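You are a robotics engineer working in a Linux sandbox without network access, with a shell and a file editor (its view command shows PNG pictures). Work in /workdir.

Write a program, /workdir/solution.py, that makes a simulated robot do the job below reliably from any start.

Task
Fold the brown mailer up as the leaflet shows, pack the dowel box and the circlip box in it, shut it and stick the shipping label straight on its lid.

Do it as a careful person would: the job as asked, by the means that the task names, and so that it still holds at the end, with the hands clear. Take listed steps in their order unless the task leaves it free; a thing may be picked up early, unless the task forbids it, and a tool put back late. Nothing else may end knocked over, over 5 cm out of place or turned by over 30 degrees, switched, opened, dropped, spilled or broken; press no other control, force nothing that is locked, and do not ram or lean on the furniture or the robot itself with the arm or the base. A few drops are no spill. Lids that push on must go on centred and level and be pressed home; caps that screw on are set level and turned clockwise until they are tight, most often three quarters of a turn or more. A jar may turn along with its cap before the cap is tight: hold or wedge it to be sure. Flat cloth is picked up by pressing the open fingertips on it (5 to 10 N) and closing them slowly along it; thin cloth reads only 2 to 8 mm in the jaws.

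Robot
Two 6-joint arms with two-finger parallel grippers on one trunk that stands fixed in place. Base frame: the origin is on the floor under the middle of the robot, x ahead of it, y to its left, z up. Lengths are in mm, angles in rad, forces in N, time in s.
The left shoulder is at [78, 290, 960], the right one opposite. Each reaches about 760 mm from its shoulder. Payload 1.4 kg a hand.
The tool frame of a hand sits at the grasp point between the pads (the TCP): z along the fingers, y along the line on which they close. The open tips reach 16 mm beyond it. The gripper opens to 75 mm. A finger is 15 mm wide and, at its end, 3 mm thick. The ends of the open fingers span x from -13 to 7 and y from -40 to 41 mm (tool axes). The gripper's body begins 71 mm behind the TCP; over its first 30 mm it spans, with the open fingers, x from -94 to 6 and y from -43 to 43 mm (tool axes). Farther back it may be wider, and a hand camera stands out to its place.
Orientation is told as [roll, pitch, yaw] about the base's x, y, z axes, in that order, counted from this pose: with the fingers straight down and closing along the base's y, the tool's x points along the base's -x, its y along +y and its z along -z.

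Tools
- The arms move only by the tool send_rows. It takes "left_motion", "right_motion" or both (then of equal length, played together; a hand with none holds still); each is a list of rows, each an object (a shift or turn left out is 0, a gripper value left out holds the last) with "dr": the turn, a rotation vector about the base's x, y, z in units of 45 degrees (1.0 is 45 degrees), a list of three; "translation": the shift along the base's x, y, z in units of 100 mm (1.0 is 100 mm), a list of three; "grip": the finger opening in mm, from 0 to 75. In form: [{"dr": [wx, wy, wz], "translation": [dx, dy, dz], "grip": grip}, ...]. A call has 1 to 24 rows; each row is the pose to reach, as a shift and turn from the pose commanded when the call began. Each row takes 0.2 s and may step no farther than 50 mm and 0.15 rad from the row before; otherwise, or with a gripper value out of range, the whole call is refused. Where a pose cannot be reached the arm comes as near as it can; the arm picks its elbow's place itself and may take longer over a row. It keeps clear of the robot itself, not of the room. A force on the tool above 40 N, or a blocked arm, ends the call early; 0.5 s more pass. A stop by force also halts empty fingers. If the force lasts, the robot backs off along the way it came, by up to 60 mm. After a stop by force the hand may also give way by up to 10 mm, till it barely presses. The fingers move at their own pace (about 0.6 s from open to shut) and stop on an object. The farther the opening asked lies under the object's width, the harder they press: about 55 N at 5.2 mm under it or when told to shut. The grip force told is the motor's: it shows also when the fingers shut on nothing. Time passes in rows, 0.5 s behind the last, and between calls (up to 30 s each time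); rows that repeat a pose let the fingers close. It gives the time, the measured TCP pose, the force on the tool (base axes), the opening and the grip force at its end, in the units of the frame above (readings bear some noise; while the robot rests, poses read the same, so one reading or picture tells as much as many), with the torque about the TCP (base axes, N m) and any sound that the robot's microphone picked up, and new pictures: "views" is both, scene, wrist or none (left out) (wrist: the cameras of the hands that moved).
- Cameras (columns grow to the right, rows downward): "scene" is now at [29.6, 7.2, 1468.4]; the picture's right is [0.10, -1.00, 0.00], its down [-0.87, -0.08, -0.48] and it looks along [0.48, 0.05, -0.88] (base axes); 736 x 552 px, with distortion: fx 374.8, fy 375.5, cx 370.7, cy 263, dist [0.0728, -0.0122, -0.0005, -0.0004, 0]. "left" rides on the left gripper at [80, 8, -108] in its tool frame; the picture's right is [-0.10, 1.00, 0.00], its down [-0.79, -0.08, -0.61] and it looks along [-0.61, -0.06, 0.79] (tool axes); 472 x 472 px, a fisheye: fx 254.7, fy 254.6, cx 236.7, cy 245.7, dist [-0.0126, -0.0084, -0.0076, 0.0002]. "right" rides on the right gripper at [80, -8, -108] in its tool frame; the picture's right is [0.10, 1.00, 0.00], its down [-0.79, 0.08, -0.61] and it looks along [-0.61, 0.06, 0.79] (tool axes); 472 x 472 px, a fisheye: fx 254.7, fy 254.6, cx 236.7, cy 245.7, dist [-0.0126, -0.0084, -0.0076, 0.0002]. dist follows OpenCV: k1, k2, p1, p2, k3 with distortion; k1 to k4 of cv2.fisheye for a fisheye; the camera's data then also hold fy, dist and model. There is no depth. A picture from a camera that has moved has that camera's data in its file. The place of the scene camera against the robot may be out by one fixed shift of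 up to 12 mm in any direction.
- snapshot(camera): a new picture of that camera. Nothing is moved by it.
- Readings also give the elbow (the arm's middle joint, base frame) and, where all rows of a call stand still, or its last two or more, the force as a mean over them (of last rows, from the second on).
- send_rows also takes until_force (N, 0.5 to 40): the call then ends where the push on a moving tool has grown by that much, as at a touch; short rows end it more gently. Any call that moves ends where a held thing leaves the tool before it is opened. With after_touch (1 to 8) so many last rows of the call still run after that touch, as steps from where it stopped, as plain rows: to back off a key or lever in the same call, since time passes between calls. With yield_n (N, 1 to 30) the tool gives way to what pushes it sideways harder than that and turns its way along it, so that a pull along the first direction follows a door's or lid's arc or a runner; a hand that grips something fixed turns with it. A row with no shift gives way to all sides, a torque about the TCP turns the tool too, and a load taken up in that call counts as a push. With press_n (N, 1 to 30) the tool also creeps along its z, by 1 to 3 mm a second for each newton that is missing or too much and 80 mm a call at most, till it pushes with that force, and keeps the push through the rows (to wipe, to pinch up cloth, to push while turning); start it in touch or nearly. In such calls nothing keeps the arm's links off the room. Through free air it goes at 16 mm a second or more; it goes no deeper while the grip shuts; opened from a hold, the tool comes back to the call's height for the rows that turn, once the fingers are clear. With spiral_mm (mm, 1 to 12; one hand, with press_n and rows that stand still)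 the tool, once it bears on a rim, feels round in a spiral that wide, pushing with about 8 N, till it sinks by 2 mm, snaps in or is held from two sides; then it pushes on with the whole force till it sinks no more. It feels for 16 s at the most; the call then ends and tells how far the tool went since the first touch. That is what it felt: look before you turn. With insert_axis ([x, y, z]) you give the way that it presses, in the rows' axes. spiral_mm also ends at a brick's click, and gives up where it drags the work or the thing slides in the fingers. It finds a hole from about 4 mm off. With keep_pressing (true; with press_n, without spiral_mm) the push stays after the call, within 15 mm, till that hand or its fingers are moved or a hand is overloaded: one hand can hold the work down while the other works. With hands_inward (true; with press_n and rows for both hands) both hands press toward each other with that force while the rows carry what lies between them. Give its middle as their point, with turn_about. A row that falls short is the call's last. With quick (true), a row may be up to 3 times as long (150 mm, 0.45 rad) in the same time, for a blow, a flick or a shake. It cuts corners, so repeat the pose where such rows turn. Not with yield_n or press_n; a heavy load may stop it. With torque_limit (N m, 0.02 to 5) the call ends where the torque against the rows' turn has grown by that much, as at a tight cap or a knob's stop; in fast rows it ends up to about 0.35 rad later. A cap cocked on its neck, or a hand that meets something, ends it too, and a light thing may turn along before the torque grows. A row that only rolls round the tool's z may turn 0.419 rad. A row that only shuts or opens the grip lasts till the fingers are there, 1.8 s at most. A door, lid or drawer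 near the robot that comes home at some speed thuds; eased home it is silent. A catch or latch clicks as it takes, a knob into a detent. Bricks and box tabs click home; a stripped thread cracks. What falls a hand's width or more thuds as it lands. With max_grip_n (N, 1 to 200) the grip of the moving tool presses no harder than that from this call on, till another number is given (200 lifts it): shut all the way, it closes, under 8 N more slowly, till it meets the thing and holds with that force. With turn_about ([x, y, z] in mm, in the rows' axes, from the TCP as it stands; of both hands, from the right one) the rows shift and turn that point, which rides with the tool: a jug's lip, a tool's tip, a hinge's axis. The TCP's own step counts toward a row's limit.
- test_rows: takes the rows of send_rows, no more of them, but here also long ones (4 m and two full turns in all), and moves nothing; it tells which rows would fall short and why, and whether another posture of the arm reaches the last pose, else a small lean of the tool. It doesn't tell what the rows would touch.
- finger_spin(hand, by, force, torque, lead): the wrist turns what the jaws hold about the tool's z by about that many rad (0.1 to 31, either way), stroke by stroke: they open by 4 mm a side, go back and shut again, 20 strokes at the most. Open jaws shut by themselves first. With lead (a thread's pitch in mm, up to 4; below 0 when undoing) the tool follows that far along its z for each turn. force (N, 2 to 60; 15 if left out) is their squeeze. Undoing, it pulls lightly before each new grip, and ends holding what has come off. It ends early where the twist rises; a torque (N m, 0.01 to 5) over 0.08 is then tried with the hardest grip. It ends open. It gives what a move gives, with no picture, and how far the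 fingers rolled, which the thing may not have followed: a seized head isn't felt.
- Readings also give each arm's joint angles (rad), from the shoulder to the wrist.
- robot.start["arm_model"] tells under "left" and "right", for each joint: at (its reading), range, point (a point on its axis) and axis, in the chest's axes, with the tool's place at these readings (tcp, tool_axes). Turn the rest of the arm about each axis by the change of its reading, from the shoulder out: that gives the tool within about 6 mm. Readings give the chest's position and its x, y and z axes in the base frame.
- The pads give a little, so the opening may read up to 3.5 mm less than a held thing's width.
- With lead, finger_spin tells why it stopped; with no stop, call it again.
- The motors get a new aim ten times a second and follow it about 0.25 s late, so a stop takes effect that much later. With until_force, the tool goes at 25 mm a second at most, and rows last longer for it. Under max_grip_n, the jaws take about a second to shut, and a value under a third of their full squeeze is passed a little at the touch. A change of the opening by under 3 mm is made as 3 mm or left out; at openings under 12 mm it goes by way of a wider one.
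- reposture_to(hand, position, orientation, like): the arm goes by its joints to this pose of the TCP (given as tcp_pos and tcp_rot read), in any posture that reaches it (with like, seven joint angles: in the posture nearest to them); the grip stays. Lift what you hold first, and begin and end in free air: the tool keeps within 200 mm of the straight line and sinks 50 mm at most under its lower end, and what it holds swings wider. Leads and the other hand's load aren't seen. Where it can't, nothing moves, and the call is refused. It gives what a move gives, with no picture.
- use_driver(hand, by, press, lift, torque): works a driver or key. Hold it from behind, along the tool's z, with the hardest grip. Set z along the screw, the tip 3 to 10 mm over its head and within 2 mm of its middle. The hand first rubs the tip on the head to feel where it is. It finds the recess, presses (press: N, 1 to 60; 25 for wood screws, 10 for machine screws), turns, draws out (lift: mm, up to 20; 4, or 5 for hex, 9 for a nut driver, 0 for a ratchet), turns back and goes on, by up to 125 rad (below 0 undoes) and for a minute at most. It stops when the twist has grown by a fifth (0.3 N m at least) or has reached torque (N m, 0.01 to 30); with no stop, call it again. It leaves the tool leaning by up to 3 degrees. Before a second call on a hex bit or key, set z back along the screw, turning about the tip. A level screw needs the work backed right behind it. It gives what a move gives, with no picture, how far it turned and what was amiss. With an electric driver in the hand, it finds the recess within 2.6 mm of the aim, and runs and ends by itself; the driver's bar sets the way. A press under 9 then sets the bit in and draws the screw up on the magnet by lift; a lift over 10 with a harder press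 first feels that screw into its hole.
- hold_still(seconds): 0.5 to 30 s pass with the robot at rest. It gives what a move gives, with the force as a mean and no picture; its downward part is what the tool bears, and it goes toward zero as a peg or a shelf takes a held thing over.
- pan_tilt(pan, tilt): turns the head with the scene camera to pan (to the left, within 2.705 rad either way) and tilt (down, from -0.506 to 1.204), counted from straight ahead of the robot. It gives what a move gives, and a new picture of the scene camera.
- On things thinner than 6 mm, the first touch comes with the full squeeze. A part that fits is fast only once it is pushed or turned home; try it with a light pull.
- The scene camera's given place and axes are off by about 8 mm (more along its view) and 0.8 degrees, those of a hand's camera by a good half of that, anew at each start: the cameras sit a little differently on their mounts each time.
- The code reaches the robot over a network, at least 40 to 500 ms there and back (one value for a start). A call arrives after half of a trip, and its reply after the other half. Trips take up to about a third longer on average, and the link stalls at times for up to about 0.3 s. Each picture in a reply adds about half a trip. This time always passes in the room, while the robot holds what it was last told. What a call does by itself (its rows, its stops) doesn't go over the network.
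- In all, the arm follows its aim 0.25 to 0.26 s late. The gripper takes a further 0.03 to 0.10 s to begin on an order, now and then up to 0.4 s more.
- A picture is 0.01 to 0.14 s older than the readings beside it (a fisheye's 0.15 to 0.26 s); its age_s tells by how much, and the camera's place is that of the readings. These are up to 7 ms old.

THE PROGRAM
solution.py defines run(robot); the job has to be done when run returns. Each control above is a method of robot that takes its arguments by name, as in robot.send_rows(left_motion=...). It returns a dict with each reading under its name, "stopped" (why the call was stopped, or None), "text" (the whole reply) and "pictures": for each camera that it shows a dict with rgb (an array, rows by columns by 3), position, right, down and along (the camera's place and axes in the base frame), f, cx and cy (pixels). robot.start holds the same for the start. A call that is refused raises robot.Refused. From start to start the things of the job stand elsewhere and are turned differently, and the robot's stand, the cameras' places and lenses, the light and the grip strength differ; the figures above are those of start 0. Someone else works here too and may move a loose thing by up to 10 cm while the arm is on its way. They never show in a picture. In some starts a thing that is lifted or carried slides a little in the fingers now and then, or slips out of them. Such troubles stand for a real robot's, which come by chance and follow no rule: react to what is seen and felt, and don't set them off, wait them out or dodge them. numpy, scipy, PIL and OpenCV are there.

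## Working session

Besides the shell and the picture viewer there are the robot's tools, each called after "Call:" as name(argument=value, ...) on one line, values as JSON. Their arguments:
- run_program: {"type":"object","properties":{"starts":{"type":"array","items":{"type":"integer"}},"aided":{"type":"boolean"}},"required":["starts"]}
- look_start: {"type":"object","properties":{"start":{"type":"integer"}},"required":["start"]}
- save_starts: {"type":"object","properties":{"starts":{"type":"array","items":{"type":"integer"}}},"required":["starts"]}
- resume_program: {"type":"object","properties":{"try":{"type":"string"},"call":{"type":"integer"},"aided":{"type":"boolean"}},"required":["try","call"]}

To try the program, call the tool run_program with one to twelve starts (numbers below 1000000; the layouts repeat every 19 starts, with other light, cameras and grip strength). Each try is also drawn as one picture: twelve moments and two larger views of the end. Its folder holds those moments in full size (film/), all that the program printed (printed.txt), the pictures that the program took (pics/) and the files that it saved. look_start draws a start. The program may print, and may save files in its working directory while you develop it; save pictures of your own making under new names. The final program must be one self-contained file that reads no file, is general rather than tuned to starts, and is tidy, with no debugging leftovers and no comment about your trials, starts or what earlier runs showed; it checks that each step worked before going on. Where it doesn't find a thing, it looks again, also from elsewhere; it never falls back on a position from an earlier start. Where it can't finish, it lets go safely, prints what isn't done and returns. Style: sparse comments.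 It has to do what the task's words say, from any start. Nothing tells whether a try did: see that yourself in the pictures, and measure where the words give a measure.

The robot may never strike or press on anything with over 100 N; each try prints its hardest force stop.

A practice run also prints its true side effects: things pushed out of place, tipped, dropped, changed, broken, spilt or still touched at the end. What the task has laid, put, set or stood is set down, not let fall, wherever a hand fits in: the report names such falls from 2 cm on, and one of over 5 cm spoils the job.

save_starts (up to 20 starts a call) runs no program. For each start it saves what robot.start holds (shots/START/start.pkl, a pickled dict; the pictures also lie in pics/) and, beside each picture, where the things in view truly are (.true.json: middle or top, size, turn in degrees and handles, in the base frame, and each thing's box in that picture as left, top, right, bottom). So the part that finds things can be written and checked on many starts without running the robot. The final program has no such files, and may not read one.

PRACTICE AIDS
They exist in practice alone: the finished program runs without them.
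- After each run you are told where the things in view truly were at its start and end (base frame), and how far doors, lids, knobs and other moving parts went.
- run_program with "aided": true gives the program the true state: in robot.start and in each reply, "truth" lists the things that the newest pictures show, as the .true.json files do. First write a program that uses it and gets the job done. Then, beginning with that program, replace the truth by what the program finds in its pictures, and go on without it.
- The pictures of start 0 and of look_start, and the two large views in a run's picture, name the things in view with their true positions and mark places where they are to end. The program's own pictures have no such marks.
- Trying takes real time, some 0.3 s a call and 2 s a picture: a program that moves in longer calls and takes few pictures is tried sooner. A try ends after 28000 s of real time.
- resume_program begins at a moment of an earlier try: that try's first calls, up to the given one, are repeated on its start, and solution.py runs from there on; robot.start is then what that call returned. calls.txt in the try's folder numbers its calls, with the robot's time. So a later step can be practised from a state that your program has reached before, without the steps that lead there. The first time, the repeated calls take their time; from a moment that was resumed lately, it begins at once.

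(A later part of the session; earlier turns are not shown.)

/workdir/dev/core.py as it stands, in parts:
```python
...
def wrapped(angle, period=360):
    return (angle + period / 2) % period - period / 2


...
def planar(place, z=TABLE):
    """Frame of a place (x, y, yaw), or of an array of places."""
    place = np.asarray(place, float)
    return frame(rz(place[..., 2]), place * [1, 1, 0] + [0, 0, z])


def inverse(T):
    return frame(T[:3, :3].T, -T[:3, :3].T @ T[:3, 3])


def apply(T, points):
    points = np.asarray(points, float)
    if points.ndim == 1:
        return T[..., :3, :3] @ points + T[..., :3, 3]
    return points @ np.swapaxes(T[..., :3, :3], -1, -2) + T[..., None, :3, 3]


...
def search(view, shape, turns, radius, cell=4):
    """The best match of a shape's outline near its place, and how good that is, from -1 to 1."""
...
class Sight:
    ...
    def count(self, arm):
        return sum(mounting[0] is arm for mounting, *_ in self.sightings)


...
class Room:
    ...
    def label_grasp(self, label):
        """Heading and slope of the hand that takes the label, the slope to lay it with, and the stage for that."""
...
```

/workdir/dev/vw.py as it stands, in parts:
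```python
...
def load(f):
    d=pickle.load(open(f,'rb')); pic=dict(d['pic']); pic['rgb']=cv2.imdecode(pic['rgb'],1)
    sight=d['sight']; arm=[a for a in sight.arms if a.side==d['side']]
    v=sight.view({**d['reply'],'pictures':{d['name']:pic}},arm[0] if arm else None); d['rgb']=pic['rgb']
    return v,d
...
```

Call:
resume_program(try="094_start33", call=191, aided=true)

```text
start 33: the program ran to its end; ended at 445 s after 7 calls; force stops 0; side effects: mb mailer lid is still touched; mb mailer left dust is still touched; mb mailer right side is still touched; mb mailer right roll is still touched; picture: runs/098_start33/film.png
truly, at the start (base frame, mm): brown mailer middle [361.0, 82.0, 741.0], turned -99.0 degrees; dowel box middle [506.0, -224.0, 748.0], turned 76.0 degrees; brown mailer inside top [365.0, 82.0, 743.0], turned -99.0 degrees; circlip box middle [394.0, -245.0, 749.0], turned 63.0 degrees; shipping label middle [527.0, 322.0, 815.0], turned -109.0 degrees; brown mailer right inner wall middle [331.0, -101.0, 741.0], turned to 0.0 degrees (shut 90.0, open 0.0); brown mailer right wall top middle [336.0, -68.0, 741.0], turned to 0.0 degrees (shut 90.0, open 0.0); brown mailer front wall middle [278.0, 96.0, 741.0], turned to 0.0 degrees (shut 90.0, open 0.0); brown mailer left front ear middle [297.0, 203.0, 741.0], turned to -0.0 degrees (shut 90.0, open 0.0); brown mailer right outer wall middle [342.0, -35.0, 741.0], turned to -0.0 degrees (shut 90.0, open 0.0); brown mailer left outer wall middle [380.0, 200.0, 741.0], turned to -0.0 degrees (shut 90.0, open 0.0); brown mailer right back ear middle [426.0, -38.0, 741.0], turned to 0.0 degrees (shut 90.0, open 0.0); brown mailer right front ear middle [262.0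, -11.0, 741.0], turned to -0.0 degrees (shut 90.0, open 0.0); brown mailer left wall top middle [386.0, 233.0, 741.0], turned to 0.0 degrees (shut 90.0, open 0.0); brown mailer back wall middle [445.0, 69.0, 741.0], turned to -0.0 degrees (shut 90.0, open 0.0); brown mailer left back ear middle [461.0, 176.0, 741.0], turned to 0.0 degrees (shut 90.0, open 0.0)
truly, at the end (base frame, mm): brown mailer middle [362.0, -23.0, 741.0], turned -84.0 degrees; dowel box middle [582.0, -216.0, 748.0], turned 0.0 degrees; brown mailer inside top [366.0, -22.0, 743.0], turned -84.0 degrees; circlip box middle [460.0, -336.0, 749.0], turned 0.0 degrees; shipping label middle [527.0, 322.0, 815.0], turned -109.0 degrees; brown mailer right outer wall middle [370.0, -111.0, 772.0], turned to 89.7 degrees (shut 90.0, open 0.0); brown mailer right inner wall middle [370.0, -103.0, 775.0], turned to 106.8 degrees (shut 90.0, open 0.0); brown mailer left lid wing middle [427.0, 83.0, 850.0], turned to -0.4 degrees (shut 90.0, open 0.0); brown mailer right wall top middle [370.0, -108.0, 804.0], turned to 70.3 degrees (shut 90.0, open 0.0); brown mailer right front ear middle [339.0, -110.0, 771.0], turned to 89.5 degrees (shut 90.0, open 0.0); brown mailer lid middle [436.0, -16.0, 850.0], turned to -26.2 degrees (shut 90.0, open 0.0); brown mailer back wall middle [415.0, -18.0, 772.0], turned to 91.4 degrees (shut 90.0, open 0.0); brown mailer tuck flap middle [469.0, -12.0, 922.0], turned to 0.2 degrees (shut 90.0, open 0.0); brown mailer right lid wing middle [446.0, -114.0, 850.0], turned to -1.3 degrees (shut 90.0, open 0.0); brown mailer front wall middle [307.0, -28.0, 772.0], turned to 88.3 degrees (shut 90.0, open 0.0); brown mailer left back ear middle [383.0, 66.0, 770.0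], turned to 87.5 degrees (shut 90.0, open 0.0)
truly, parts that move: brown mailer right inner wall turns from 90 (shut) to 0 (open) degrees: 0 at the start, 0 to 110.7 on the way, 106.8 at the end; brown mailer right wall top turns from 90 (shut) to 0 (open) degrees: 0 at the start, 0 to 70.7 on the way, 70.3 at the end; brown mailer front wall turns from 90 (shut) to 0 (open) degrees: 0 at the start, 0 to 88.3 on the way, 88.3 at the end; brown mailer left front ear turns from 90 (shut) to 0 (open) degrees: -0 at the start, -0 to -0 on the way, -0 at the end; brown mailer right outer wall turns from 90 (shut) to 0 (open) degrees: -0 at the start, -0 to 90 on the way, 89.7 at the end; brown mailer left outer wall turns from 90 (shut) to 0 (open) degrees: -0 at the start, -0 to -0 on the way, -0 at the end; brown mailer right back ear turns from 90 (shut) to 0 (open) degrees: 0 at the start, 0 to 0 on the way, 0 at the end; brown mailer right front ear turns from 90 (shut) to 0 (open) degrees: -0 at the start, -0 to 89.5 on the way, 89.5 at the end
FAILED 6 one side test call 198
```

Call:
resume_program(try="094_start33", call=191, aided=true)

```text
start 33: the program ran to its end; ended at 438 s after 6 calls; force stops 0; side effects: mb mailer lid is still touched; mb mailer left dust is still touched; mb mailer right side is still touched; mb mailer right inner is still touched; mb mailer right roll is still touched; picture: runs/099_start33/film.png
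truly, at the start (base frame, mm): brown mailer middle [361.0, 82.0, 741.0], turned -99.0 degrees; dowel box middle [506.0, -224.0, 748.0], turned 76.0 degrees; brown mailer inside top [365.0, 82.0, 743.0], turned -99.0 degrees; circlip box middle [394.0, -245.0, 749.0], turned 63.0 degrees; shipping label middle [527.0, 322.0, 815.0], turned -109.0 degrees; brown mailer right inner wall middle [331.0, -101.0, 741.0], turned to 0.0 degrees (shut 90.0, open 0.0); brown mailer right wall top middle [336.0, -68.0, 741.0], turned to 0.0 degrees (shut 90.0, open 0.0); brown mailer front wall middle [278.0, 96.0, 741.0], turned to 0.0 degrees (shut 90.0, open 0.0); brown mailer left front ear middle [297.0, 203.0, 741.0], turned to -0.0 degrees (shut 90.0, open 0.0); brown mailer right outer wall middle [342.0, -35.0, 741.0], turned to -0.0 degrees (shut 90.0, open 0.0); brown mailer left outer wall middle [380.0, 200.0, 741.0], turned to -0.0 degrees (shut 90.0, open 0.0); brown mailer right back ear middle [426.0, -38.0, 741.0], turned to 0.0 degrees (shut 90.0, open 0.0); brown mailer right front ear middle [262.0, -11.0, 741.0], turned to -0.0 degrees (shut 90.0, open 0.0); brown mailer left wall top middle [386.0, 233.0, 741.0], turned to 0.0 degrees (shut 90.0, open 0.0); brown mailer back wall middle [445.0, 69.0, 741.0], turned to -0.0 degrees (shut 90.0, open 0.0); brown mailer left back ear middle [461.0, 176.0, 741.0], turned to 0.0 degrees (shut 90.0, open 0.0)
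truly, at the end (base frame, mm): brown mailer middle [361.0, -24.0, 741.0], turned -84.0 degrees; dowel box middle [582.0, -216.0, 748.0], turned 0.0 degrees; brown mailer inside top [365.0, -23.0, 743.0], turned -84.0 degrees; circlip box middle [460.0, -336.0, 749.0], turned 0.0 degrees; shipping label middle [527.0, 322.0, 815.0], turned -109.0 degrees; brown mailer right outer wall middle [370.0, -111.0, 772.0], turned to 90.4 degrees (shut 90.0, open 0.0); brown mailer right inner wall middle [369.0, -105.0, 774.0], turned to 107.3 degrees (shut 90.0, open 0.0); brown mailer left lid wing middle [426.0, 83.0, 850.0], turned to -0.4 degrees (shut 90.0, open 0.0); brown mailer right wall top middle [369.0, -108.0, 804.0], turned to 72.9 degrees (shut 90.0, open 0.0); brown mailer right front ear middle [338.0, -111.0, 771.0], turned to 90.0 degrees (shut 90.0, open 0.0); brown mailer lid middle [435.0, -16.0, 850.0], turned to -26.4 degrees (shut 90.0, open 0.0); brown mailer tuck flap middle [469.0, -13.0, 922.0], turned to 0.2 degrees (shut 90.0, open 0.0); brown mailer back wall middle [414.0, -18.0, 772.0], turned to 91.3 degrees (shut 90.0, open 0.0); brown mailer right lid wing middle [446.0, -115.0, 850.0], turned to -1.3 degrees (shut 90.0, open 0.0); brown mailer front wall middle [306.0, -29.0, 772.0], turned to 88.0 degrees (shut 90.0, open 0.0); brown mailer left back ear middle [382.0, 65.0, 770.0], turned to 87.5 degrees (shut 90.0, open 0.0)
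truly, parts that move: brown mailer right inner wall turns from 90 (shut) to 0 (open) degrees: 0 at the start, 0 to 111.3 on the way, 107.3 at the end; brown mailer right wall top turns from 90 (shut) to 0 (open) degrees: 0 at the start, 0 to 72.9 on the way, 72.9 at the end; brown mailer front wall turns from 90 (shut) to 0 (open) degrees: 0 at the start, 0 to 88.3 on the way, 88 at the end; brown mailer left front ear turns from 90 (shut) to 0 (open) degrees: -0 at the start, -0 to -0 on the way, -0 at the end; brown mailer right outer wall turns from 90 (shut) to 0 (open) degrees: -0 at the start, -0 to 90.4 on the way, 90.4 at the end; brown mailer left outer wall turns from 90 (shut) to 0 (open) degrees: -0 at the start, -0 to -0 on the way, -0 at the end; brown mailer right back ear turns from 90 (shut) to 0 (open) degrees: 0 at the start, 0 to 0 on the way, 0 at the end; brown mailer right front ear turns from 90 (shut) to 0 (open) degrees: -0 at the start, -0 to 90.8 on the way, 90 at the end
FAILED 6 one side test call 197
```

```bash
cd /workdir; for r in 097 098 099; do sed -n '/ V /,$p' runs/${r}_start33/log.txt | cut -c1-150 | sed 's/first_side.latch_side//'; done
```

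```text
191 V 1 foot 81.34 2.73 ow 89.9 wt 70.1 fw 88.3 bw 91.4
192  R[87. 22.  7.] lag[7. 2. 2.] f[-3. -2. 22.] g12.9 M361,-23,-84 
192     foot 81.87 2.66 ow 89.9 wt 70.7 fw 88.3 bw 91.4 F 1.8
193  R[87. 22.  7.] lag[-3.  3.  5.] f[ 4. -0. 19.] g13.1 M361,-23,-84 
193     foot 80.78 2.68 ow 89.9 wt 70.6 fw 88.3 bw 91.4 F 4.2
194 !! stopped in row 14 (right hand): the held thing left the tool; the commanded pose is now the measured one
196  R[87. 22.  7.] lag[8. 1. 2.] f[-6. -2. 22.] g12.7 M361,-24,-84 
196     foot 81.87 2.67 ow 89.9 wt 70.6 fw 88.3 bw 91.4 F 1.4
197  R[87. 22.  7.] lag[-4.  2.  4.] f[ 9. -1. 21.] g13.3 M361,-24,-84 
197     foot 80.76 2.62 ow 89.8 wt 71.3 fw 88.3 bw 91.4 F 5.0
197 FAILED test
191 V 2 foot 81.34 2.73 ow 89.9 wt 70.1 fw 88.3 bw 91.4
192  R[87. 22.  7.] lag[4. 3. 3.] f[-1. -1. 20.] g13.8 M361,-23,-84 
192     foot 81.98 2.66 ow 89.9 wt 70.7 fw 88.3 bw 91.4 F 6.7
193  R[88. 22.  7.] lag[6. 2. 3.] f[-0. -1. 21.] g14.7 M361,-23,-84 
193     foot 81.98 2.67 ow 89.9 wt 70.6 fw 88.3 bw 91.4 F 17.2
194  R[88. 22.  7.] lag[6. 1. 3.] f[-0. -1. 21.] g15.4 M361,-23,-84 
194     foot 81.99 2.68 ow 90.0 wt 70.4 fw 88.3 bw 91.4 F 26.5
195  R[87. 22.  7.] lag[4. 3. 4.] f[ 0. -2. 21.] g13.3 M361,-23,-84 
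195     foot 82.02 2.79 ow 90.0 wt 69.4 fw 88.3 bw 91.4 F 10.8
196 !! stopped in row 5 (right hand): the held thing left the tool; the commanded pose is now the measured one
197  R[86. 22.  7.] lag[-2.  2.  3.] f[ 1. -1. 22.] g12.9 M362,-23,-84 
197     foot 78.74 2.86 ow 89.8 wt 69.8 fw 88.3 bw 91.4 F 1.5
198  R[86. 22.  7.] lag[-3.  3.  3.] f[ 3. -1. 21.] g12.9 M362,-23,-84 riw=107
198     foot 78.73 2.82 ow 89.7 wt 70.3 fw 88.3 bw 91.4 F 1.7
198 FAILED test
191 V 3 foot 81.34 2.73 ow 89.9 wt 70.1 fw 88.3 bw 91.4
192  R[87. 22.  7.] lag[-0.  3.  4.] f[ 4. -4. 23.] g9.0 M361,-23,-84 
192     foot 82.04 2.81 ow 90.4 wt 68.8 fw 88.3 bw 91.3 F 49.5
193  R[87. 22.  7.] lag[-0.  3.  4.] f[ 5. -5. 23.] g9.0 M361,-23,-84 
193     foot 81.93 2.81 ow 90.4 wt 68.8 fw 88.3 bw 91.3 F 49.5
194  R[87. 22.  7.] lag[2. 3. 4.] f[ 1. -3. 23.] g12.2 M361,-24,-84 
194     foot 80.41 2.83 ow 90.4 wt 68.7 fw 88.3 bw 91.3 F 9.4
195  R[87. 22.  7.] lag[1. 3. 3.] f[-1. -1. 19.] g16.1 M361,-24,-84 
195     foot 80.38 2.79 ow 89.8 wt 69.8 fw 88.3 bw 91.3 F 0.0
196  R[87. 22.  7.] lag[1. 2. 3.] f[ 6. -4. 23.] g9.2 M361,-24,-84 rwt=73
196     foot 82.00 2.37 ow 90.4 wt 72.9 fw 88.0 bw 91.2 F 50.9
197  R[87. 22.  7.] lag[1. 2. 3.] f[ 6. -4. 22.] g9.2 M361,-24,-84 
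197     foot 82.00 2.37 ow 90.4 wt 72.9 fw 88.0 bw 91.3 F 50.6
197 FAILED test
```

```bash
cd /workdir; cat > dev/foot.py <<'E'
import sys,pickle,numpy as np
def short(n): return ''.join(w[0] for w in n.split()[2:]) if n.count(' ')>2 else 'lid'
def stream(f):
    with open(f,'rb') as h:
        while True:
            try: yield pickle.load(h)
            except EOFError: return
for run in sys.argv[1:]:
  print(run); last={}; A={}; done=set()
  for n,c,r in stream(f'/workdir/runs/{run}/replies.pkl'):
    B={short(t['name']):t['now'] for t in r.get('truth',[]) if 'now' in t}; A.update(B)
    if c in('send_rows','hold_still'):
        for s,h in(('r','right'),('l','left')):
            if all(s+k in A for k in('ow','wt','iw')) and s not in done:
                a=np.radians(np.cumsum([A[s+k] for k in('ow','wt','iw')])); L=np.array([61.5,6.5,62.5])
                x,z=88+L@np.cos(a),1.5+L@np.sin(a)
                if x>72 and z<6 and x<90:
                    if r[h+'_finger_gap']>20: done.add(s)
                    print(' ',n,s,'wt %.0f foot %.1f %.1f'%(A[s+'wt'],x,z),'fz %.0f'%r[h+'_force'][2],' '.join(f"{k}={A[k]}{'' if k in B else '?'}" for k in('fw','bw') if k in A),'CLICK' if 'click' in r['text'] else '')
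E
python dev/foot.py 094_start{22,23,24,25,27,29,31} | cut -c1-70
```

```text
094_start22
  183 r wt 75 foot 81.9 2.1 fz 0 fw=88.7 bw=91.2 
  184 r wt 77 foot 82.0 1.9 fz 4 fw=88.7 bw=91.3 
  185 r wt 90 foot 81.9 0.5 fz 17 fw=88.7 bw=91.3 CLICK
  186 r wt 89 foot 80.7 0.7 fz -1 fw=88.7 bw=91.3? 
  216 l wt 69 foot 80.0 2.8 fz -1 fw=91.3 bw=91.0 
  217 l wt 70 foot 79.9 2.8 fz 17 fw=91.3 bw=91.0? 
  218 l wt 80 foot 81.9 1.6 fz 5 fw=91.3 bw=91.0? CLICK
  219 l wt 88 foot 82.1 0.7 fz 16 fw=91.3 bw=91.0? 
  220 l wt 88 foot 81.8 0.8 fz -1 fw=91.3 bw=91.0? 
094_start23
  178 l wt 79 foot 81.8 1.7 fz 7 fw=88.8 bw=91.3 
  179 l wt 80 foot 81.9 1.6 fz 18 fw=88.8 bw=91.3 CLICK
  180 l wt 80 foot 80.7 1.7 fz -1 fw=88.8 bw=91.3? 
  209 r wt 69 foot 77.6 3.0 fz 9 fw=90.8 bw=91.1? 
  210 r wt 69 foot 80.2 2.8 fz 0 fw=90.8 bw=91.1? 
  211 r wt 69 foot 80.7 2.8 fz 17 fw=90.9 bw=91.1? 
  212 r wt 80 foot 82.0 1.6 fz 4 fw=90.9 bw=91.1? CLICK
  213 r wt 84 foot 81.9 1.1 fz 18 fw=90.9 bw=91.1? 
  214 r wt 84 foot 80.8 1.2 fz 0 fw=90.9 bw=91.1? 
094_start24
  186 r wt 65 foot 81.9 3.2 fz 5 fw=88.8 bw=91.2 
  187 r wt 79 foot 81.9 1.7 fz 5 fw=88.7 bw=91.3 
  188 r wt 81 foot 81.9 1.5 fz 17 fw=88.7 bw=91.3 CLICK
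  189 r wt 81 foot 80.7 1.6 fz -1 fw=88.8 bw=91.3 
  218 l wt 79 foot 81.0 1.8 fz -1 fw=91.2 bw=91.0 CLICK
  219 l wt 82 foot 82.0 1.5 fz 10 fw=91.0 bw=90.7 
  220 l wt 94 foot 82.1 -0.0 fz 19 fw=91.0 bw=90.6 
  221 l wt 93 foot 80.8 0.2 fz -1 fw=91.1 bw=90.6? 
094_start25
  205 r wt 65 foot 81.9 3.2 fz 3 fw=88.4 bw=91.2 
  206 r wt 69 foot 81.9 2.8 fz 18 fw=88.5 bw=91.3 
  207 r wt 69 foot 82.0 2.7 fz 32 fw=88.5 bw=91.3 
  208 r wt 71 foot 81.9 2.5 fz 16 fw=88.5 bw=91.3 
  209 r wt 71 foot 81.9 2.5 fz 31 fw=88.5 bw=91.3 
  210 r wt 91 foot 82.1 0.4 fz 0 fw=88.5 bw=91.3 CLICK
  211 r wt 90 foot 82.1 0.5 fz 1 fw=88.5 bw=91.3 
  212 r wt 92 foot 81.9 0.3 fz 21 fw=88.5 bw=91.3 
  213 r wt 91 foot 80.7 0.5 fz -0 fw=88.5 bw=91.3? 
  243 l wt 69 foot 77.8 3.0 fz 2 fw=91.3 bw=91.1? 
  244 l wt 69 foot 80.0 2.8 fz 12 fw=91.3 bw=91.1? 
  245 l wt 69 foot 80.1 2.8 fz 18 fw=91.3 bw=91.1? 
  246 l wt 78 foot 82.0 1.9 fz 3 fw=91.3 bw=91.1? 
  247 l wt 90 foot 82.1 0.5 fz 16 fw=91.3 bw=91.1? CLICK
  248 l wt 88 foot 80.7 0.7 fz -0 fw=91.3 bw=91.1? 
094_start27
  160 r wt 78 foot 82.0 1.8 fz 0 fw=89.5 bw=91.2 
  161 r wt 83 foot 81.4 1.3 fz 16 fw=89.5 bw=91.3 CLICK
  162 r wt 93 foot 81.9 0.1 fz 20 fw=89.5 bw=91.3 
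  163 r wt 92 foot 80.7 0.3 fz -1 fw=89.5 bw=91.3? 
  192 l wt 70 foot 75.0 3.0 fz 12 fw=91.3 bw=91.1? 
  193 l wt 69 foot 77.6 2.9 fz 19 fw=91.3 bw=91.1? 
  194 l wt 70 foot 81.9 2.7 fz 1 fw=91.3 bw=91.1? 
  195 l wt 82 foot 82.0 1.4 fz 15 fw=91.3 bw=91.1? CLICK
  196 l wt 83 foot 82.0 1.2 fz 18 fw=91.3 bw=91.1? 
  197 l wt 84 foot 82.0 1.2 fz -1 fw=91.3 bw=91.1? 
094_start29
  186 r wt 69 foot 77.1 3.0 fz 10 fw=88.6 bw=91.3 
  187 r wt 85 foot 80.8 1.1 fz -0 fw=88.2 bw=91.2 CLICK
  188 r wt 86 foot 81.9 1.0 fz 17 fw=88.2 bw=91.3 
  189 r wt 85 foot 80.8 1.1 fz -1 fw=88.2 bw=91.3? 
  218 l wt 69 foot 79.2 2.9 fz 8 fw=91.2 bw=91.1? 
  219 l wt 70 foot 79.8 2.8 fz -0 fw=91.2 bw=91.1? 
  220 l wt 70 foot 79.7 2.8 fz 19 fw=91.2 bw=91.1? 
  221 l wt 79 foot 81.8 1.7 fz 4 fw=91.2 bw=91.1? 
  222 l wt 88 foot 81.9 0.7 fz 18 fw=91.1 bw=91.1? CLICK
  223 l wt 87 foot 80.7 0.9 fz -1 fw=91.1 bw=91.1? 
094_start31
  184 r wt 79 foot 82.0 1.7 fz 4 fw=88.4 bw=91.2 CLICK
  185 r wt 84 foot 82.0 1.2 fz 14 fw=88.4 bw=91.2 
  186 r wt 94 foot 82.0 -0.0 fz 20 fw=88.5 bw=91.2 
  187 r wt 93 foot 80.7 0.2 fz 0 fw=88.5 bw=91.2? 
  216 l wt 70 foot 81.9 2.6 fz 0 fw=90.6 bw=91.0? 
  217 l wt 77 foot 82.0 1.9 fz 10 fw=91.3 bw=91.0? 
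  218 l wt 80 foot 80.7 1.7 fz 16 fw=91.3 bw=91.0? CLICK
  219 l wt 80 foot 80.7 1.7 fz 0 fw=91.3 bw=91.0? 
```

```bash
cd /workdir
for s in 22 25 27 29; do echo "--- $s"; sed -n '/== 11/,$p' runs/094_start$s/log.txt | grep -v "press\|release" | cut -c1-150 | sed 's/stick_label\///'; done
```

```text
--- 22
327 == 11 the label t=789 real=1130
329   fit paper [ 457.  354. -127.] share 1.00 err 2.3,-1.1,0.0 [1]
331 take_label L[-377.   51.   75.] lag[-0. -0. -1.] f[-1. -0.  0.] g30.1 M417,-9,-85 
332 take_label L[-377.   51.   75.] lag[-3.  6. 10.] f[-0. -1.  3.] g0.3 M417,-9,-85 
333 take_label L[-413.   12.  135.] lag[ 1. -0. -2.] f[1. 1. 0.] g0.3 M417,-9,-85 
334   fit card [418. -10. -85.] share 0.97 err 1.3,-1.2,0.0  [1]
337 lay_label L[ 20. -25.  69.] lag[-0.  1.  7.] f[ 1. -0.  2.] g0.3 M417,-9,-85 
339   fit paper [23. 11. 14.] share 0.60 err 2.1,-9.4,8.9 [2]
339   fit paper [23. 11. 14.] share 0.59 err 2.1,-9.6,9.2 [2]
339   fit paper [23. 11. 14.] share 0.59 err 2.2,-9.6,9.3 [2]
339   like None None 204
339   like None None -148
340 lay_label L[ 11.  -9. 136.] lag[-1. -0. -7.] f[ 3.  1. -1.] g0.3 M417,-9,-85 
342   fit paper [ 387.  294. -140.] share 0.00 err 149.3,-99.1,45.0 [1]
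345   fit paper [ 397.  269. -140.] share 0.00 err 163.3,-132.1,40.0 [1]
347   fit paper [ 447.  404. -130.] share 0.00 err 213.3,2.9,50.0 [1]
349   fit paper [ 397.  244. -130.] share 0.00 err 163.3,-157.1,50.0 [1]
350 FAILED the label was not found
--- 25
330 == 11 the label t=793 real=1165
332   fit paper [386. 298. -53.] share 1.00 err 3.1,0.8,0.4 [1]
334 take_label L[-319.  -41.   75.] lag[-1. -2. -1.] f[-0.  0. -1.] g30.4 M406,-37,-89 
335 take_label L[-319.  -41.   75.] lag[-1. -1.  9.] f[ 4. -1.  5.] g0.4 M406,-37,-89 
336 take_label L[-287.  -84.  135.] lag[-4. -1. -3.] f[-1. -0. -1.] g0.4 M406,-37,-89 
337   fit card [410. -38. -89.] share 0.97 err 4.4,-0.6,-0.4  [1]
340 lay_label L[ 20. -25.  69.] lag[-3.  1.  6.] f[-1.  1.  2.] g0.4 M407,-37,-89 
342   fit paper [16.  9. 13.] share 0.67 err 4.7,-4.3,6.1 [2]
342   fit paper [16.  9. 13.] share 0.66 err 4.7,-4.1,6.0 [2]
342   fit paper [16.  9. 14.] share 0.66 err 4.7,-4.3,6.4 [2]
342   like None None 337
342   like None None 48
343 lay_label L[ 11.  -9. 136.] lag[-1. -2. -3.] f[-3. -1.  1.] g0.4 M407,-37,-89 
344 lay_label L[ 17. -30.  69.] lag[-1.  1.  5.] f[1. 0. 2.] g0.4 M407,-37,-89 
346   fit paper [20.  3.  1.] share 0.60 err 5.0,-3.9,4.9 [2]
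346   fit paper [21.  3.  2.] share 0.61 err 5.1,-4.1,5.5 [2]
346   fit paper [20.  3.  2.] share 0.62 err 5.1,-3.9,5.1 [2]
346   like None None 253
346   like None None 105
350 stick_label L[ 17. -30.  69.] lag[-2.  0.  2.] f[-0.  1.  0.] g8.6 M407,-37,-89 
351 stick_label L[-25. -43. 114.] lag[-1. -2. -2.] f[ 2.  1. -1.] g8.6 M407,-37,-89 
375   fit card [410. -37. -89.] share 0.88 err 4.4,0.5,-0.1  [1]
377   fit paper [ 22.   1. -10.] share 0.71 err 6.6,-0.0,0.3 [2]
377   fit paper [ 22.   1. -10.] share 0.71 err 6.6,-0.0,0.2 [2]
377   fit paper [ 22.   1. -10.] share 0.71 err 6.6,-0.0,0.3 [2]
377   like None None 742
377   like None None 1107
378 == end liw=91 riw=89 lwt=88 rwt=90 row=90 low=90 lbe=90 rfe=90 rbe=90 lfe=90 bw=91 llw=103 rlw=103 lid=92 tf=88 fw=89 {'dowel box': ([409.0, -68.0
--- 27
279 == 11 the label t=633 real=1022
281   fit paper [498. 254. -79.] share 1.00 err 6.3,0.1,-0.4 [1]
283 take_label L[-257.   77.   75.] lag[-2. -2.  0.] f[-0. -0.  0.] g29.5 M396,-11,-89 
284 take_label L[-257.   77.   75.] lag[-1. -0.  4.] f[ 0. -1.  2.] g0.3 M396,-11,-89 
285 take_label L[-249.   25.  135.] lag[ 0.  1. -1.] f[ 0. -0. -1.] g0.3 M396,-11,-89 
286   fit card [400. -10. -89.] share 0.92 err 4.3,0.7,0.2  [1]
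289 lay_label L[ 20. -25.  69.] lag[-1.  2.  5.] f[ 0.  1. -1.] g0.3 M396,-11,-89 
291   fit paper [19.  6. 10.] share 0.63 err 4.2,-4.8,4.3 [2]
291   fit paper [19.  6. 10.] share 0.63 err 4.2,-4.8,4.3 [2]
291   fit paper [19.  6. 10.] share 0.63 err 4.2,-4.8,4.3 [2]
291   like None None 185
291   like None None 365
292 lay_label L[ 14.  -7. 136.] lag[-2. -1. -4.] f[ 1.  0. -1.] g0.3 M396,-11,-89 
293 lay_label L[ 16. -27.  69.] lag[-1.  2.  5.] f[-1.  0.  1.] g0.3 M396,-11,-89 
295   fit paper [18.  3.  1.] share 0.64 err 3.9,-3.0,2.6 [2]
295   fit paper [18.  3.  2.] share 0.64 err 4.0,-3.0,2.8 [2]
295   fit paper [18.  3.  2.] share 0.64 err 4.1,-3.2,3.2 [2]
295   like None None 296
295   like None None 409
299 stick_label L[ 16. -27.  69.] lag[-2.  2.  3.] f[ 0. -0.  0.] g8.6 M396,-11,-89 
300 stick_label L[-28. -44. 114.] lag[ 1. -1. -0.] f[ 2.  0. -0.] g8.6 M396,-11,-89 
324   fit card [400. -10. -89.] share 0.92 err 4.4,1.3,0.3  [1]
326   fit paper [20.  1. -9.] share 0.75 err 5.9,-0.7,-0.1 [2]
326   fit paper [20.  1. -9.] share 0.75 err 5.9,-0.7,-0.1 [2]
326   fit paper [20.  1. -9.] share 0.75 err 5.9,-0.7,-0.0 [2]
326   like None None 774
326   like None None 1245
327 == end riw=88 rwt=92 row=90 lfe=90 rfe=90 fw=89 low=90 rbe=90 lwt=83 liw=97 bw=91 rlw=103 lbe=90 lid=91 llw=103 tf=88 {'dowel box': ([401.0, -42.0
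--- 29
305 == 11 the label t=676 real=1077
307   fit paper [421. 336. -81.] share 1.00 err -8.5,4.3,0.7 [1]
309 take_label L[-331.   49.   75.] lag[-0. -5. -3.] f[ 1. -0.  1.] g30.5 M385,-8,-85 
310 take_label L[-331.   49.   75.] lag[-0. -1. 10.] f[ 2. -4.  6.] g0.2 M385,-8,-85 
311 take_label L[-329.   -4.  135.] lag[ 1. -1. -3.] f[ 1. -0. -0.] g0.2 M385,-8,-85 
312   fit card [381.  -4. -84.] share 0.83 err -3.7,4.2,1.1  [1]
315 lay_label L[ 20. -25.  69.] lag[ 1. -2.  6.] f[ 1. -1.  2.] g0.2 M385,-8,-85 
317   fit paper [9. 5. 9.] share 0.52 err -5.5,9.1,4.5 [2]
317   fit paper [9. 5. 9.] share 0.53 err -5.4,9.1,4.3 [2]
317   fit paper [ 9.  5. 10.] share 0.52 err -5.4,9.1,4.7 [2]
317   like None None 3
317   like None None 532
318 lay_label L[ 14.  -7. 136.] lag[-0. -4. -9.] f[ 0. -0. -0.] g0.2 M385,-8,-85 
319 lay_label L[ 27. -27.  69.] lag[ 0. -2.  7.] f[ 0. -1.  2.] g0.2 M385,-8,-85 
321   fit paper [20.  5.  1.] share 0.55 err -4.0,9.9,4.1 [2]
321   fit paper [20.  5.  2.] share 0.56 err -3.9,9.7,4.8 [2]
321   fit paper [20.  5.  1.] share 0.56 err -4.0,9.8,4.1 [2]
321   like None None 68
321   like None None 634
325 stick_label L[ 27. -27.  69.] lag[ 1. -2.  2.] f[-1. -0.  0.] g8.5 M385,-8,-85 
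326 stick_label L[-18. -45. 114.] lag[ 1. -4. -7.] f[ 3.  0. -1.] g8.5 M385,-8,-85 
350   fit card [381.  -3. -84.] share 0.79 err -3.7,5.3,1.3  [1]
352   fit paper [28.  3. -5.] share 0.64 err -1.4,2.5,0.6 [2]
352   fit paper [28.  3. -5.] share 0.64 err -1.4,2.5,0.5 [2]
352   fit paper [28.  3. -5.] share 0.64 err -1.4,2.5,0.6 [2]
352   like None None 590
352   like None None 1320
353 == end riw=95 rfe=90 rwt=85 row=90 lbe=90 bw=91 llw=103 rbe=90 fw=89 liw=92 lwt=87 low=90 rlw=103 lid=92 tf=88 lfe=90 {'dowel box': ([389.0, -37.0
```

```bash
cd /workdir; cat src/d_vision.py | sed -n 1,200p
```

```text
# ---------------------------------------------------------------- pictures

class View:
    """A picture, its camera's place, and which of its pixels the robot may hide."""

    def __init__(self, picture):
        self.lens = picture
        self.rgb = cv2.GaussianBlur(np.asarray(picture['rgb'], np.float32), (0, 0), 0.7)
        u, _, v = np.linalg.svd(np.array([picture['right'], picture['down'], picture['along']], float).T)
        self.pose = frame(u @ v, picture['position'])
        self.free = np.ones(self.rgb.shape[:2], np.float32)

    def project(self, points, pose=None):
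        x, y, z = np.moveaxis(apply(inverse(self.pose if pose is None else pose), points), -1, 0)
        k = self.lens['dist']
        if self.lens['model'] == 'fisheye':
            r = np.hypot(x, y) + 1e-9
            t = np.minimum(np.arctan2(r, z), 1.5)
            scale = t * np.polyval([*k[3::-1], 1], t * t) / r
            a, b = x * scale, y * scale
        else:
            a, b = x / np.maximum(z, 20), y / np.maximum(z, 20)
            r2 = np.minimum(a * a + b * b, 2.5)
            scale = np.polyval([k[4], k[1], k[0], 1], r2)
            a, b = (a * scale + 2 * k[2] * a * b + k[3] * (r2 + 2 * a * a),
                    b * scale + k[2] * (r2 + 2 * b * b) + 2 * k[3] * a * b)
        return np.stack([self.lens['f'] * a + self.lens['cx'], self.lens['fy'] * b + self.lens['cy']], -1)

    def hide(self, solids):
        hidden = np.zeros(self.free.shape, np.uint8)
        camera = inverse(self.pose)
        for points in solids:
            points = np.vstack([points, (points + points.mean(0)) / 2, (points + np.roll(points, 1, 0)) / 2])
            points = points[apply(camera, points)[:, 2] > 25]
            if len(points) > 2:
                cv2.fillConvexPoly(hidden, cv2.convexHull(self.project(points).astype(np.int32)), 1)
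        if self.lens['model'] == 'fisheye':
            rows, columns = np.indices(hidden.shape)
            hidden[np.hypot(columns - self.lens['cx'], rows - self.lens['cy']) > 1.04 * self.lens['f']] = 1
        self.free = 1.0 - cv2.dilate(hidden, np.ones((5, 5), np.uint8)).astype(np.float32)

    def tint(self):
        """Colour of the table top, and how much redder the card shows in this camera."""
        uv = self.project(cuboid(range(280, 600, 8), range(-280, 280, 8), [TABLE]))
        colours = np.stack([sample(cv2.blur(self.rgb[..., c], (5, 5)), uv) for c in range(3)], -1)
        colours = colours[(sample(self.free, uv) > 0.99) & (colours.min(1) > 35)]
        if len(colours) < 50:
            raise Unfinished('the table is not in view')
        redness = np.log((colours[:, 0] + 6) / (colours[:, 2] + 6))
        low, high = np.percentile(redness, (15, 92))
        return np.median(colours[abs(redness - low) < 0.04], 0), max(high - low, 0.2)

    def balance(self, grey, redness):
        """Rates each pixel, from 0 to 1, as card, paper, green or blue print."""
        rgb = self.rgb * (grey.mean() / grey).astype(np.float32)
        red, green, blue = np.moveaxis(np.log(rgb + 6), -1, 0)
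        self.light, self.redness = rgb.mean(-1), red - blue
        card = np.clip(2.5 * self.redness / redness - 0.75, 0, 1)
        self.colours = {'green': np.clip((green - np.maximum(red, blue - 0.03)) / 0.1 - 0.4, 0, 1),
                        'blue': np.clip(np.minimum(blue - red, 2 * (blue - green))
                                        * np.clip(self.light / grey.mean(), 0.6, 1.6) / 0.13 - 1.0, 0, 1)}
        white = max(np.percentile(self.light * (1 - card) * self.free, 99.8), 1.5 * grey.mean())
        paper = np.clip(3 * (self.light - grey.mean()) / (white - grey.mean()) - 1, 0, 1) * (1 - card)
        self.inks = {'card': card, 'paper': closed(paper, 7),
                     **{name: closed(np.clip(colour + paper, 0, 1), 5) for name, colour in self.colours.items()}}
        self.strengths = {**{name: 60 * ink for name, ink in self.inks.items()}, 'card': rgb[..., 0] - rgb[..., 2]}

    def from_above(self, image, xs, ys, z=TABLE):
        uv = self.project(cuboid(xs, ys, [z]))
        return sample(image, uv).reshape(len(xs), len(ys)).astype(np.float32)


def sample(image, uv):
    return map_coordinates(image, [uv[..., 1], uv[..., 0]], order=1, cval=0)


def closed(image, size):
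    return cv2.morphologyEx(image.astype(np.float32), cv2.MORPH_CLOSE, np.ones((size, size), np.uint8))


def silhouette(view, shape, zoom=1):
    mask = np.zeros(np.array(view.free.shape) * zoom, np.uint8)
    for outline in shape.outlines(4):
        uv = (view.project(outline) + 0.5) * zoom - 0.5
        cv2.fillPoly(mask, [np.round(uv * 8).astype(np.int32)], 1, shift=3)
    return mask


def likeness(view, shape):
    """Pixels of its ink less other pixels within a shape's outline."""
    return float((silhouette(view, shape) * view.free * (2 * view.inks[shape.ink] - 1)).sum())


def find_steps(image, uv, normals, reach, allowed):
    """Offsets along the normals at which the image steps down, and where it does."""
    width = max(1.5, reach / 6)
    stride = width / 3
    offsets = np.arange(-reach - width, reach + width + stride, stride)
    spots = uv[:, None] + normals[:, None] * offsets[None, :, None]
    profile = sample(image, spots)
    inside, outside, offsets = spots[:, :-6], spots[:, 6:], offsets[3:-3]
    drop = np.maximum(profile[:, :-6] - profile[:, 6:], 0)
    merit = drop * allowed(inside, outside) / (1 + (offsets / reach) ** 2)
    best = merit.argmax(1)
    rows = np.arange(len(uv))
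    weights = np.maximum(drop - 0.6 * drop[rows, best][:, None], 0)
    weights = weights * (abs(offsets - offsets[best][:, None]) <= 1.5 * width) + 1e-9
    return weights @ offsets / weights.sum(1), merit[rows, best] > 6


def seen_edges(view, shape, reach):
    """Which points lie on the shape's outline, their normals and the pixels at which they are seen."""
    outlines = [view.project(outline) for outline in shape.outlines()]
    uv = np.vstack(outlines)
    tangent = np.vstack([np.roll(outline, -1, 0) for outline in outlines]) - uv
    length = np.linalg.norm(tangent, axis=1)
    normal = tangent[:, ::-1] * (1, -1) / (length[:, None] + 1e-9)
    mask, ink = silhouette(view, shape, 3), view.inks[shape.ink]

    def covered(offset):
        return sample(mask, (uv + tangent / 2 + normal * offset + 0.5) * 3 - 0.5) > 0

    normal[covered(0.7)] *= -1
    index = np.flatnonzero(~covered(0.7) & ~covered(2) & ~covered(3.5) & covered(-0.7) & covered(-2.5)
                           & (length > 0.5) & (sample(view.free, uv) > 0.99))

    def allowed(inside, outside):
        return ((sample(ink, inside) > 0.6) & (sample(ink, outside) < 0.75)
                & (sample(view.free, inside) > 0.99) & (sample(view.free, outside) > 0.99))

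    middle, normal = (uv + tangent / 2)[index], normal[index]
    offset, found = find_steps(view.strengths[shape.ink], middle, normal, reach, allowed)
    return index[found], normal[found], (uv[index] + normal * offset[:, None])[found], len(index)


def fit_camera(view, mailer):
    """Camera's pose in the mailer's frame, its covariance, and the share of the outline that fits."""
    start = view.pose
    error = np.zeros(6)
    spread = vec(40, 40, 40, 0.15, 0.15, 0.15)
    scale = view.lens['f'] / np.linalg.norm(start[:3, 3] - mailer.frame[:3, 3])
    points = np.vstack(mailer.outlines())
    for reach in np.maximum(vec(45, 35, 25, 16, 10, 6, 4, 3) * scale, 2.5):
        index, normal, seen, count = seen_edges(view, mailer, reach)

        def misfit(e):
            off = ((view.project(points[index], start @ nudge(e)) - seen) * normal).sum(1)
            return np.r_[off, e / spread]

        fit = least_squares(misfit, error, loss='cauchy', f_scale=reach / 5, x_scale=spread, max_nfev=12)
        error = fit.x
        view.pose = start @ nudge(error)
    pose, view.pose = view.pose, start
    share = (abs(fit.fun[:-6]) < 1.2).sum() / max(count, 150)
    return inverse(mailer.frame) @ pose, np.linalg.inv(fit.jac.T @ fit.jac) * 4, share


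def fit_shape(views, shape, doubts=(), reach=14):
    """Refines the place and the folds in doubts (crease -> spread); also gives the share that fits."""
    doubts = dict(doubts)
    spread = np.r_[reach, reach, reach / 2, list(doubts.values())]
    start, error = shape, np.zeros(len(spread))

    def varied(e):
        return start.changed({name: start.folds[name] + d for name, d in zip(doubts, e[3:])}, e[:3])

    scales = [v.lens['f'] / np.linalg.norm(v.pose[:3, 3] - shape.frame[:3, 3]) for v in views]
    for span in np.geomspace(reach * 1.5, 4, 5):
        edges = [seen_edges(v, shape, max(span * k, 2.5)) for v, k in zip(views, scales)]

        def misfit(e):
            points = np.vstack(varied(e).outlines())
            off = [((v.project(points[index]) - seen) * normal).sum(1) / k
                   for v, k, (index, normal, seen, _) in zip(views, scales, edges)]
            return np.concatenate(off + [2 * e / spread])

        fit = least_squares(misfit, error, loss='cauchy', f_scale=span / 4, x_scale=spread, max_nfev=8)
        error = fit.x
        shape = varied(error)
    return shape, (abs(fit.fun[:-len(spread)]) < 2.2).sum() / max(sum(e[3] for e in edges), 30)


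def search(view, shape, turns, radius, cell=4):
    """The best match of a shape's outline near its place, and how good that is, from -1 to 1."""
    eye, centre = view.pose[:3, 3], shape.frame[:3, 3]
    shadows = [[eye + (p - eye) * ((eye[2] - centre[2]) / (eye[2] - p[:, 2:])) - centre
                for p in shape.changed(by=(0, 0, turn)).outlines(1)] for turn in turns]
    half = int(max(abs(np.vstack(shadow)).max() for shadow in shadows) / cell) + 5
    moves = np.arange(-(radius // cell), radius // cell + 1)
    steps = np.arange(moves[0] - half, moves[-1] + half + 1) * cell
    evidence = view.from_above((2 * view.inks[shape.ink] - 1) * view.free,
                               centre[0] + steps, centre[1] + steps, centre[2])
    best = (shape, -1)
    for turn, shadow in zip(turns, shadows):
        mask = np.zeros((2 * half + 1,) * 2, np.uint8)
        for outline in shadow:
            cv2.fillPoly(mask, [np.round(outline[:, 1::-1] / cell + half).astype(np.int32)], 1)
        template = 2.0 * mask - cv2.dilate(mask, np.ones((9, 9), np.uint8))
        match = cv2.matchTemplate(evidence, template.astype(np.float32), cv2.TM_CCORR) / abs(template).sum()
        _, value, _, (j, i) = cv2.minMaxLoc(match)
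```

```bash
cd /workdir; python - <<'E'
import sys,pickle,numpy as np,glob
sys.path.insert(0,'dev')
from core import *
def stream(f):
    with open(f,'rb') as h:
        while True:
            try: yield pickle.load(h)
            except EOFError: return
import re
for s in (11,22,23,25,27,29,31,34):
    L=open(f'runs/094_start{s}/log.txt').read(); n0=int(re.search(r'(\d+) == 11',L).group(1)); last=None; M=None; o=[]
    job=pickle.load(open(f'runs/094_start{s}/state11.pkl','rb'))['job']
    for n,c,r in stream(f'runs/094_start{s}/replies.pkl'):
        for t in r.get('truth',[]):
            if t['name']=='brown mailer': M=t
        for t in r.get('truth',[]):
            if t['name']=='shipping label' and n>n0:
                p=apply(inverse(planar((*M['centre'][:2],M['yaw']))),t['centre']); v=(*np.round(p),wrapped(t['yaw']-M['yaw']),t['tilt'])
                if abs(p[0])<80 and (last is None or abs(np.subtract(v,last)).max()>1.5): o.append(f'{n}:({v[0]:.0f},{v[1]:.0f},{v[2]:.0f} y{v[3]:.0f} t{v[4]})'); last=v
    print(s,job.label_grasp[:3],' '.join(o))
E
python dev/vw.py /tmp/a.png 1.3 094_start22/v338s:270,130,490,330 094_start22/v339r 094_start25/v345s:270,130,490,330 094_start25/v346r
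```

```text
11 (10, 26, 38) 321:(14,13,115 y3 t43) 322:(13,6,71 y3 t6) 327:(13,6,71 y3 t4) 328:(14,3,70 y1 t3) 329:(15,1,63 y1 t3)
22 (30, 32, 38) 336:(14,16,119 y5 t42) 337:(15,11,75 y5 t18) 340:(13,15,108 y5 t42)
23 (10, 26, 38) 306:(19,13,121 y3 t42) 307:(20,4,71 y3 t6) 312:(20,5,72 y4 t4) 313:(20,5,70 y2 t2) 314:(20,2,62 y2 t2)
25 (30, 32, 38) 339:(9,15,118 y7 t42) 340:(12,8,74 y7 t15) 343:(13,12,114 y7 t42) 344:(17,2,74 y-4 t15) 350:(20,-0,72 y-10 t11) 351:(20,-1,66 y-10 t7) 352:(20,-2,65 y-10 t3) 353:(21,-1,62 y-10 t3)
27 (20, 26, 38) 288:(13,15,121 y6 t42) 289:(13,7,73 y6 t10) 292:(12,13,112 y5 t41) 293:(14,4,73 y-1 t10) 299:(18,3,70 y-9 t3) 300:(18,-0,62 y-9 t3)
29 (20, 32, 38) 314:(12,14,112 y6 t43) 315:(14,7,73 y6 t10) 318:(13,12,104 y5 t42) 319:(26,5,72 y-2 t10) 325:(25,4,69 y-4 t2) 326:(25,2,62 y-4 t2)
31 (20, 40, 38) 310:(12,16,119 y7 t43) 311:(16,7,72 y7 t9) 314:(13,13,109 y7 t42) 315:(16,5,72 y-2 t9) 321:(17,5,70 y-4 t0) 322:(17,3,63 y-4 t0) 324:(17,3,62 y-4 t3)
34 (10, 26, 38) 314:(14,11,120 y3 t43) 315:(14,1,72 y3 t6) 321:(15,0,70 y1 t1) 322:(15,-2,64 y1 t1) 324:(15,-2,62 y1 t3)
```

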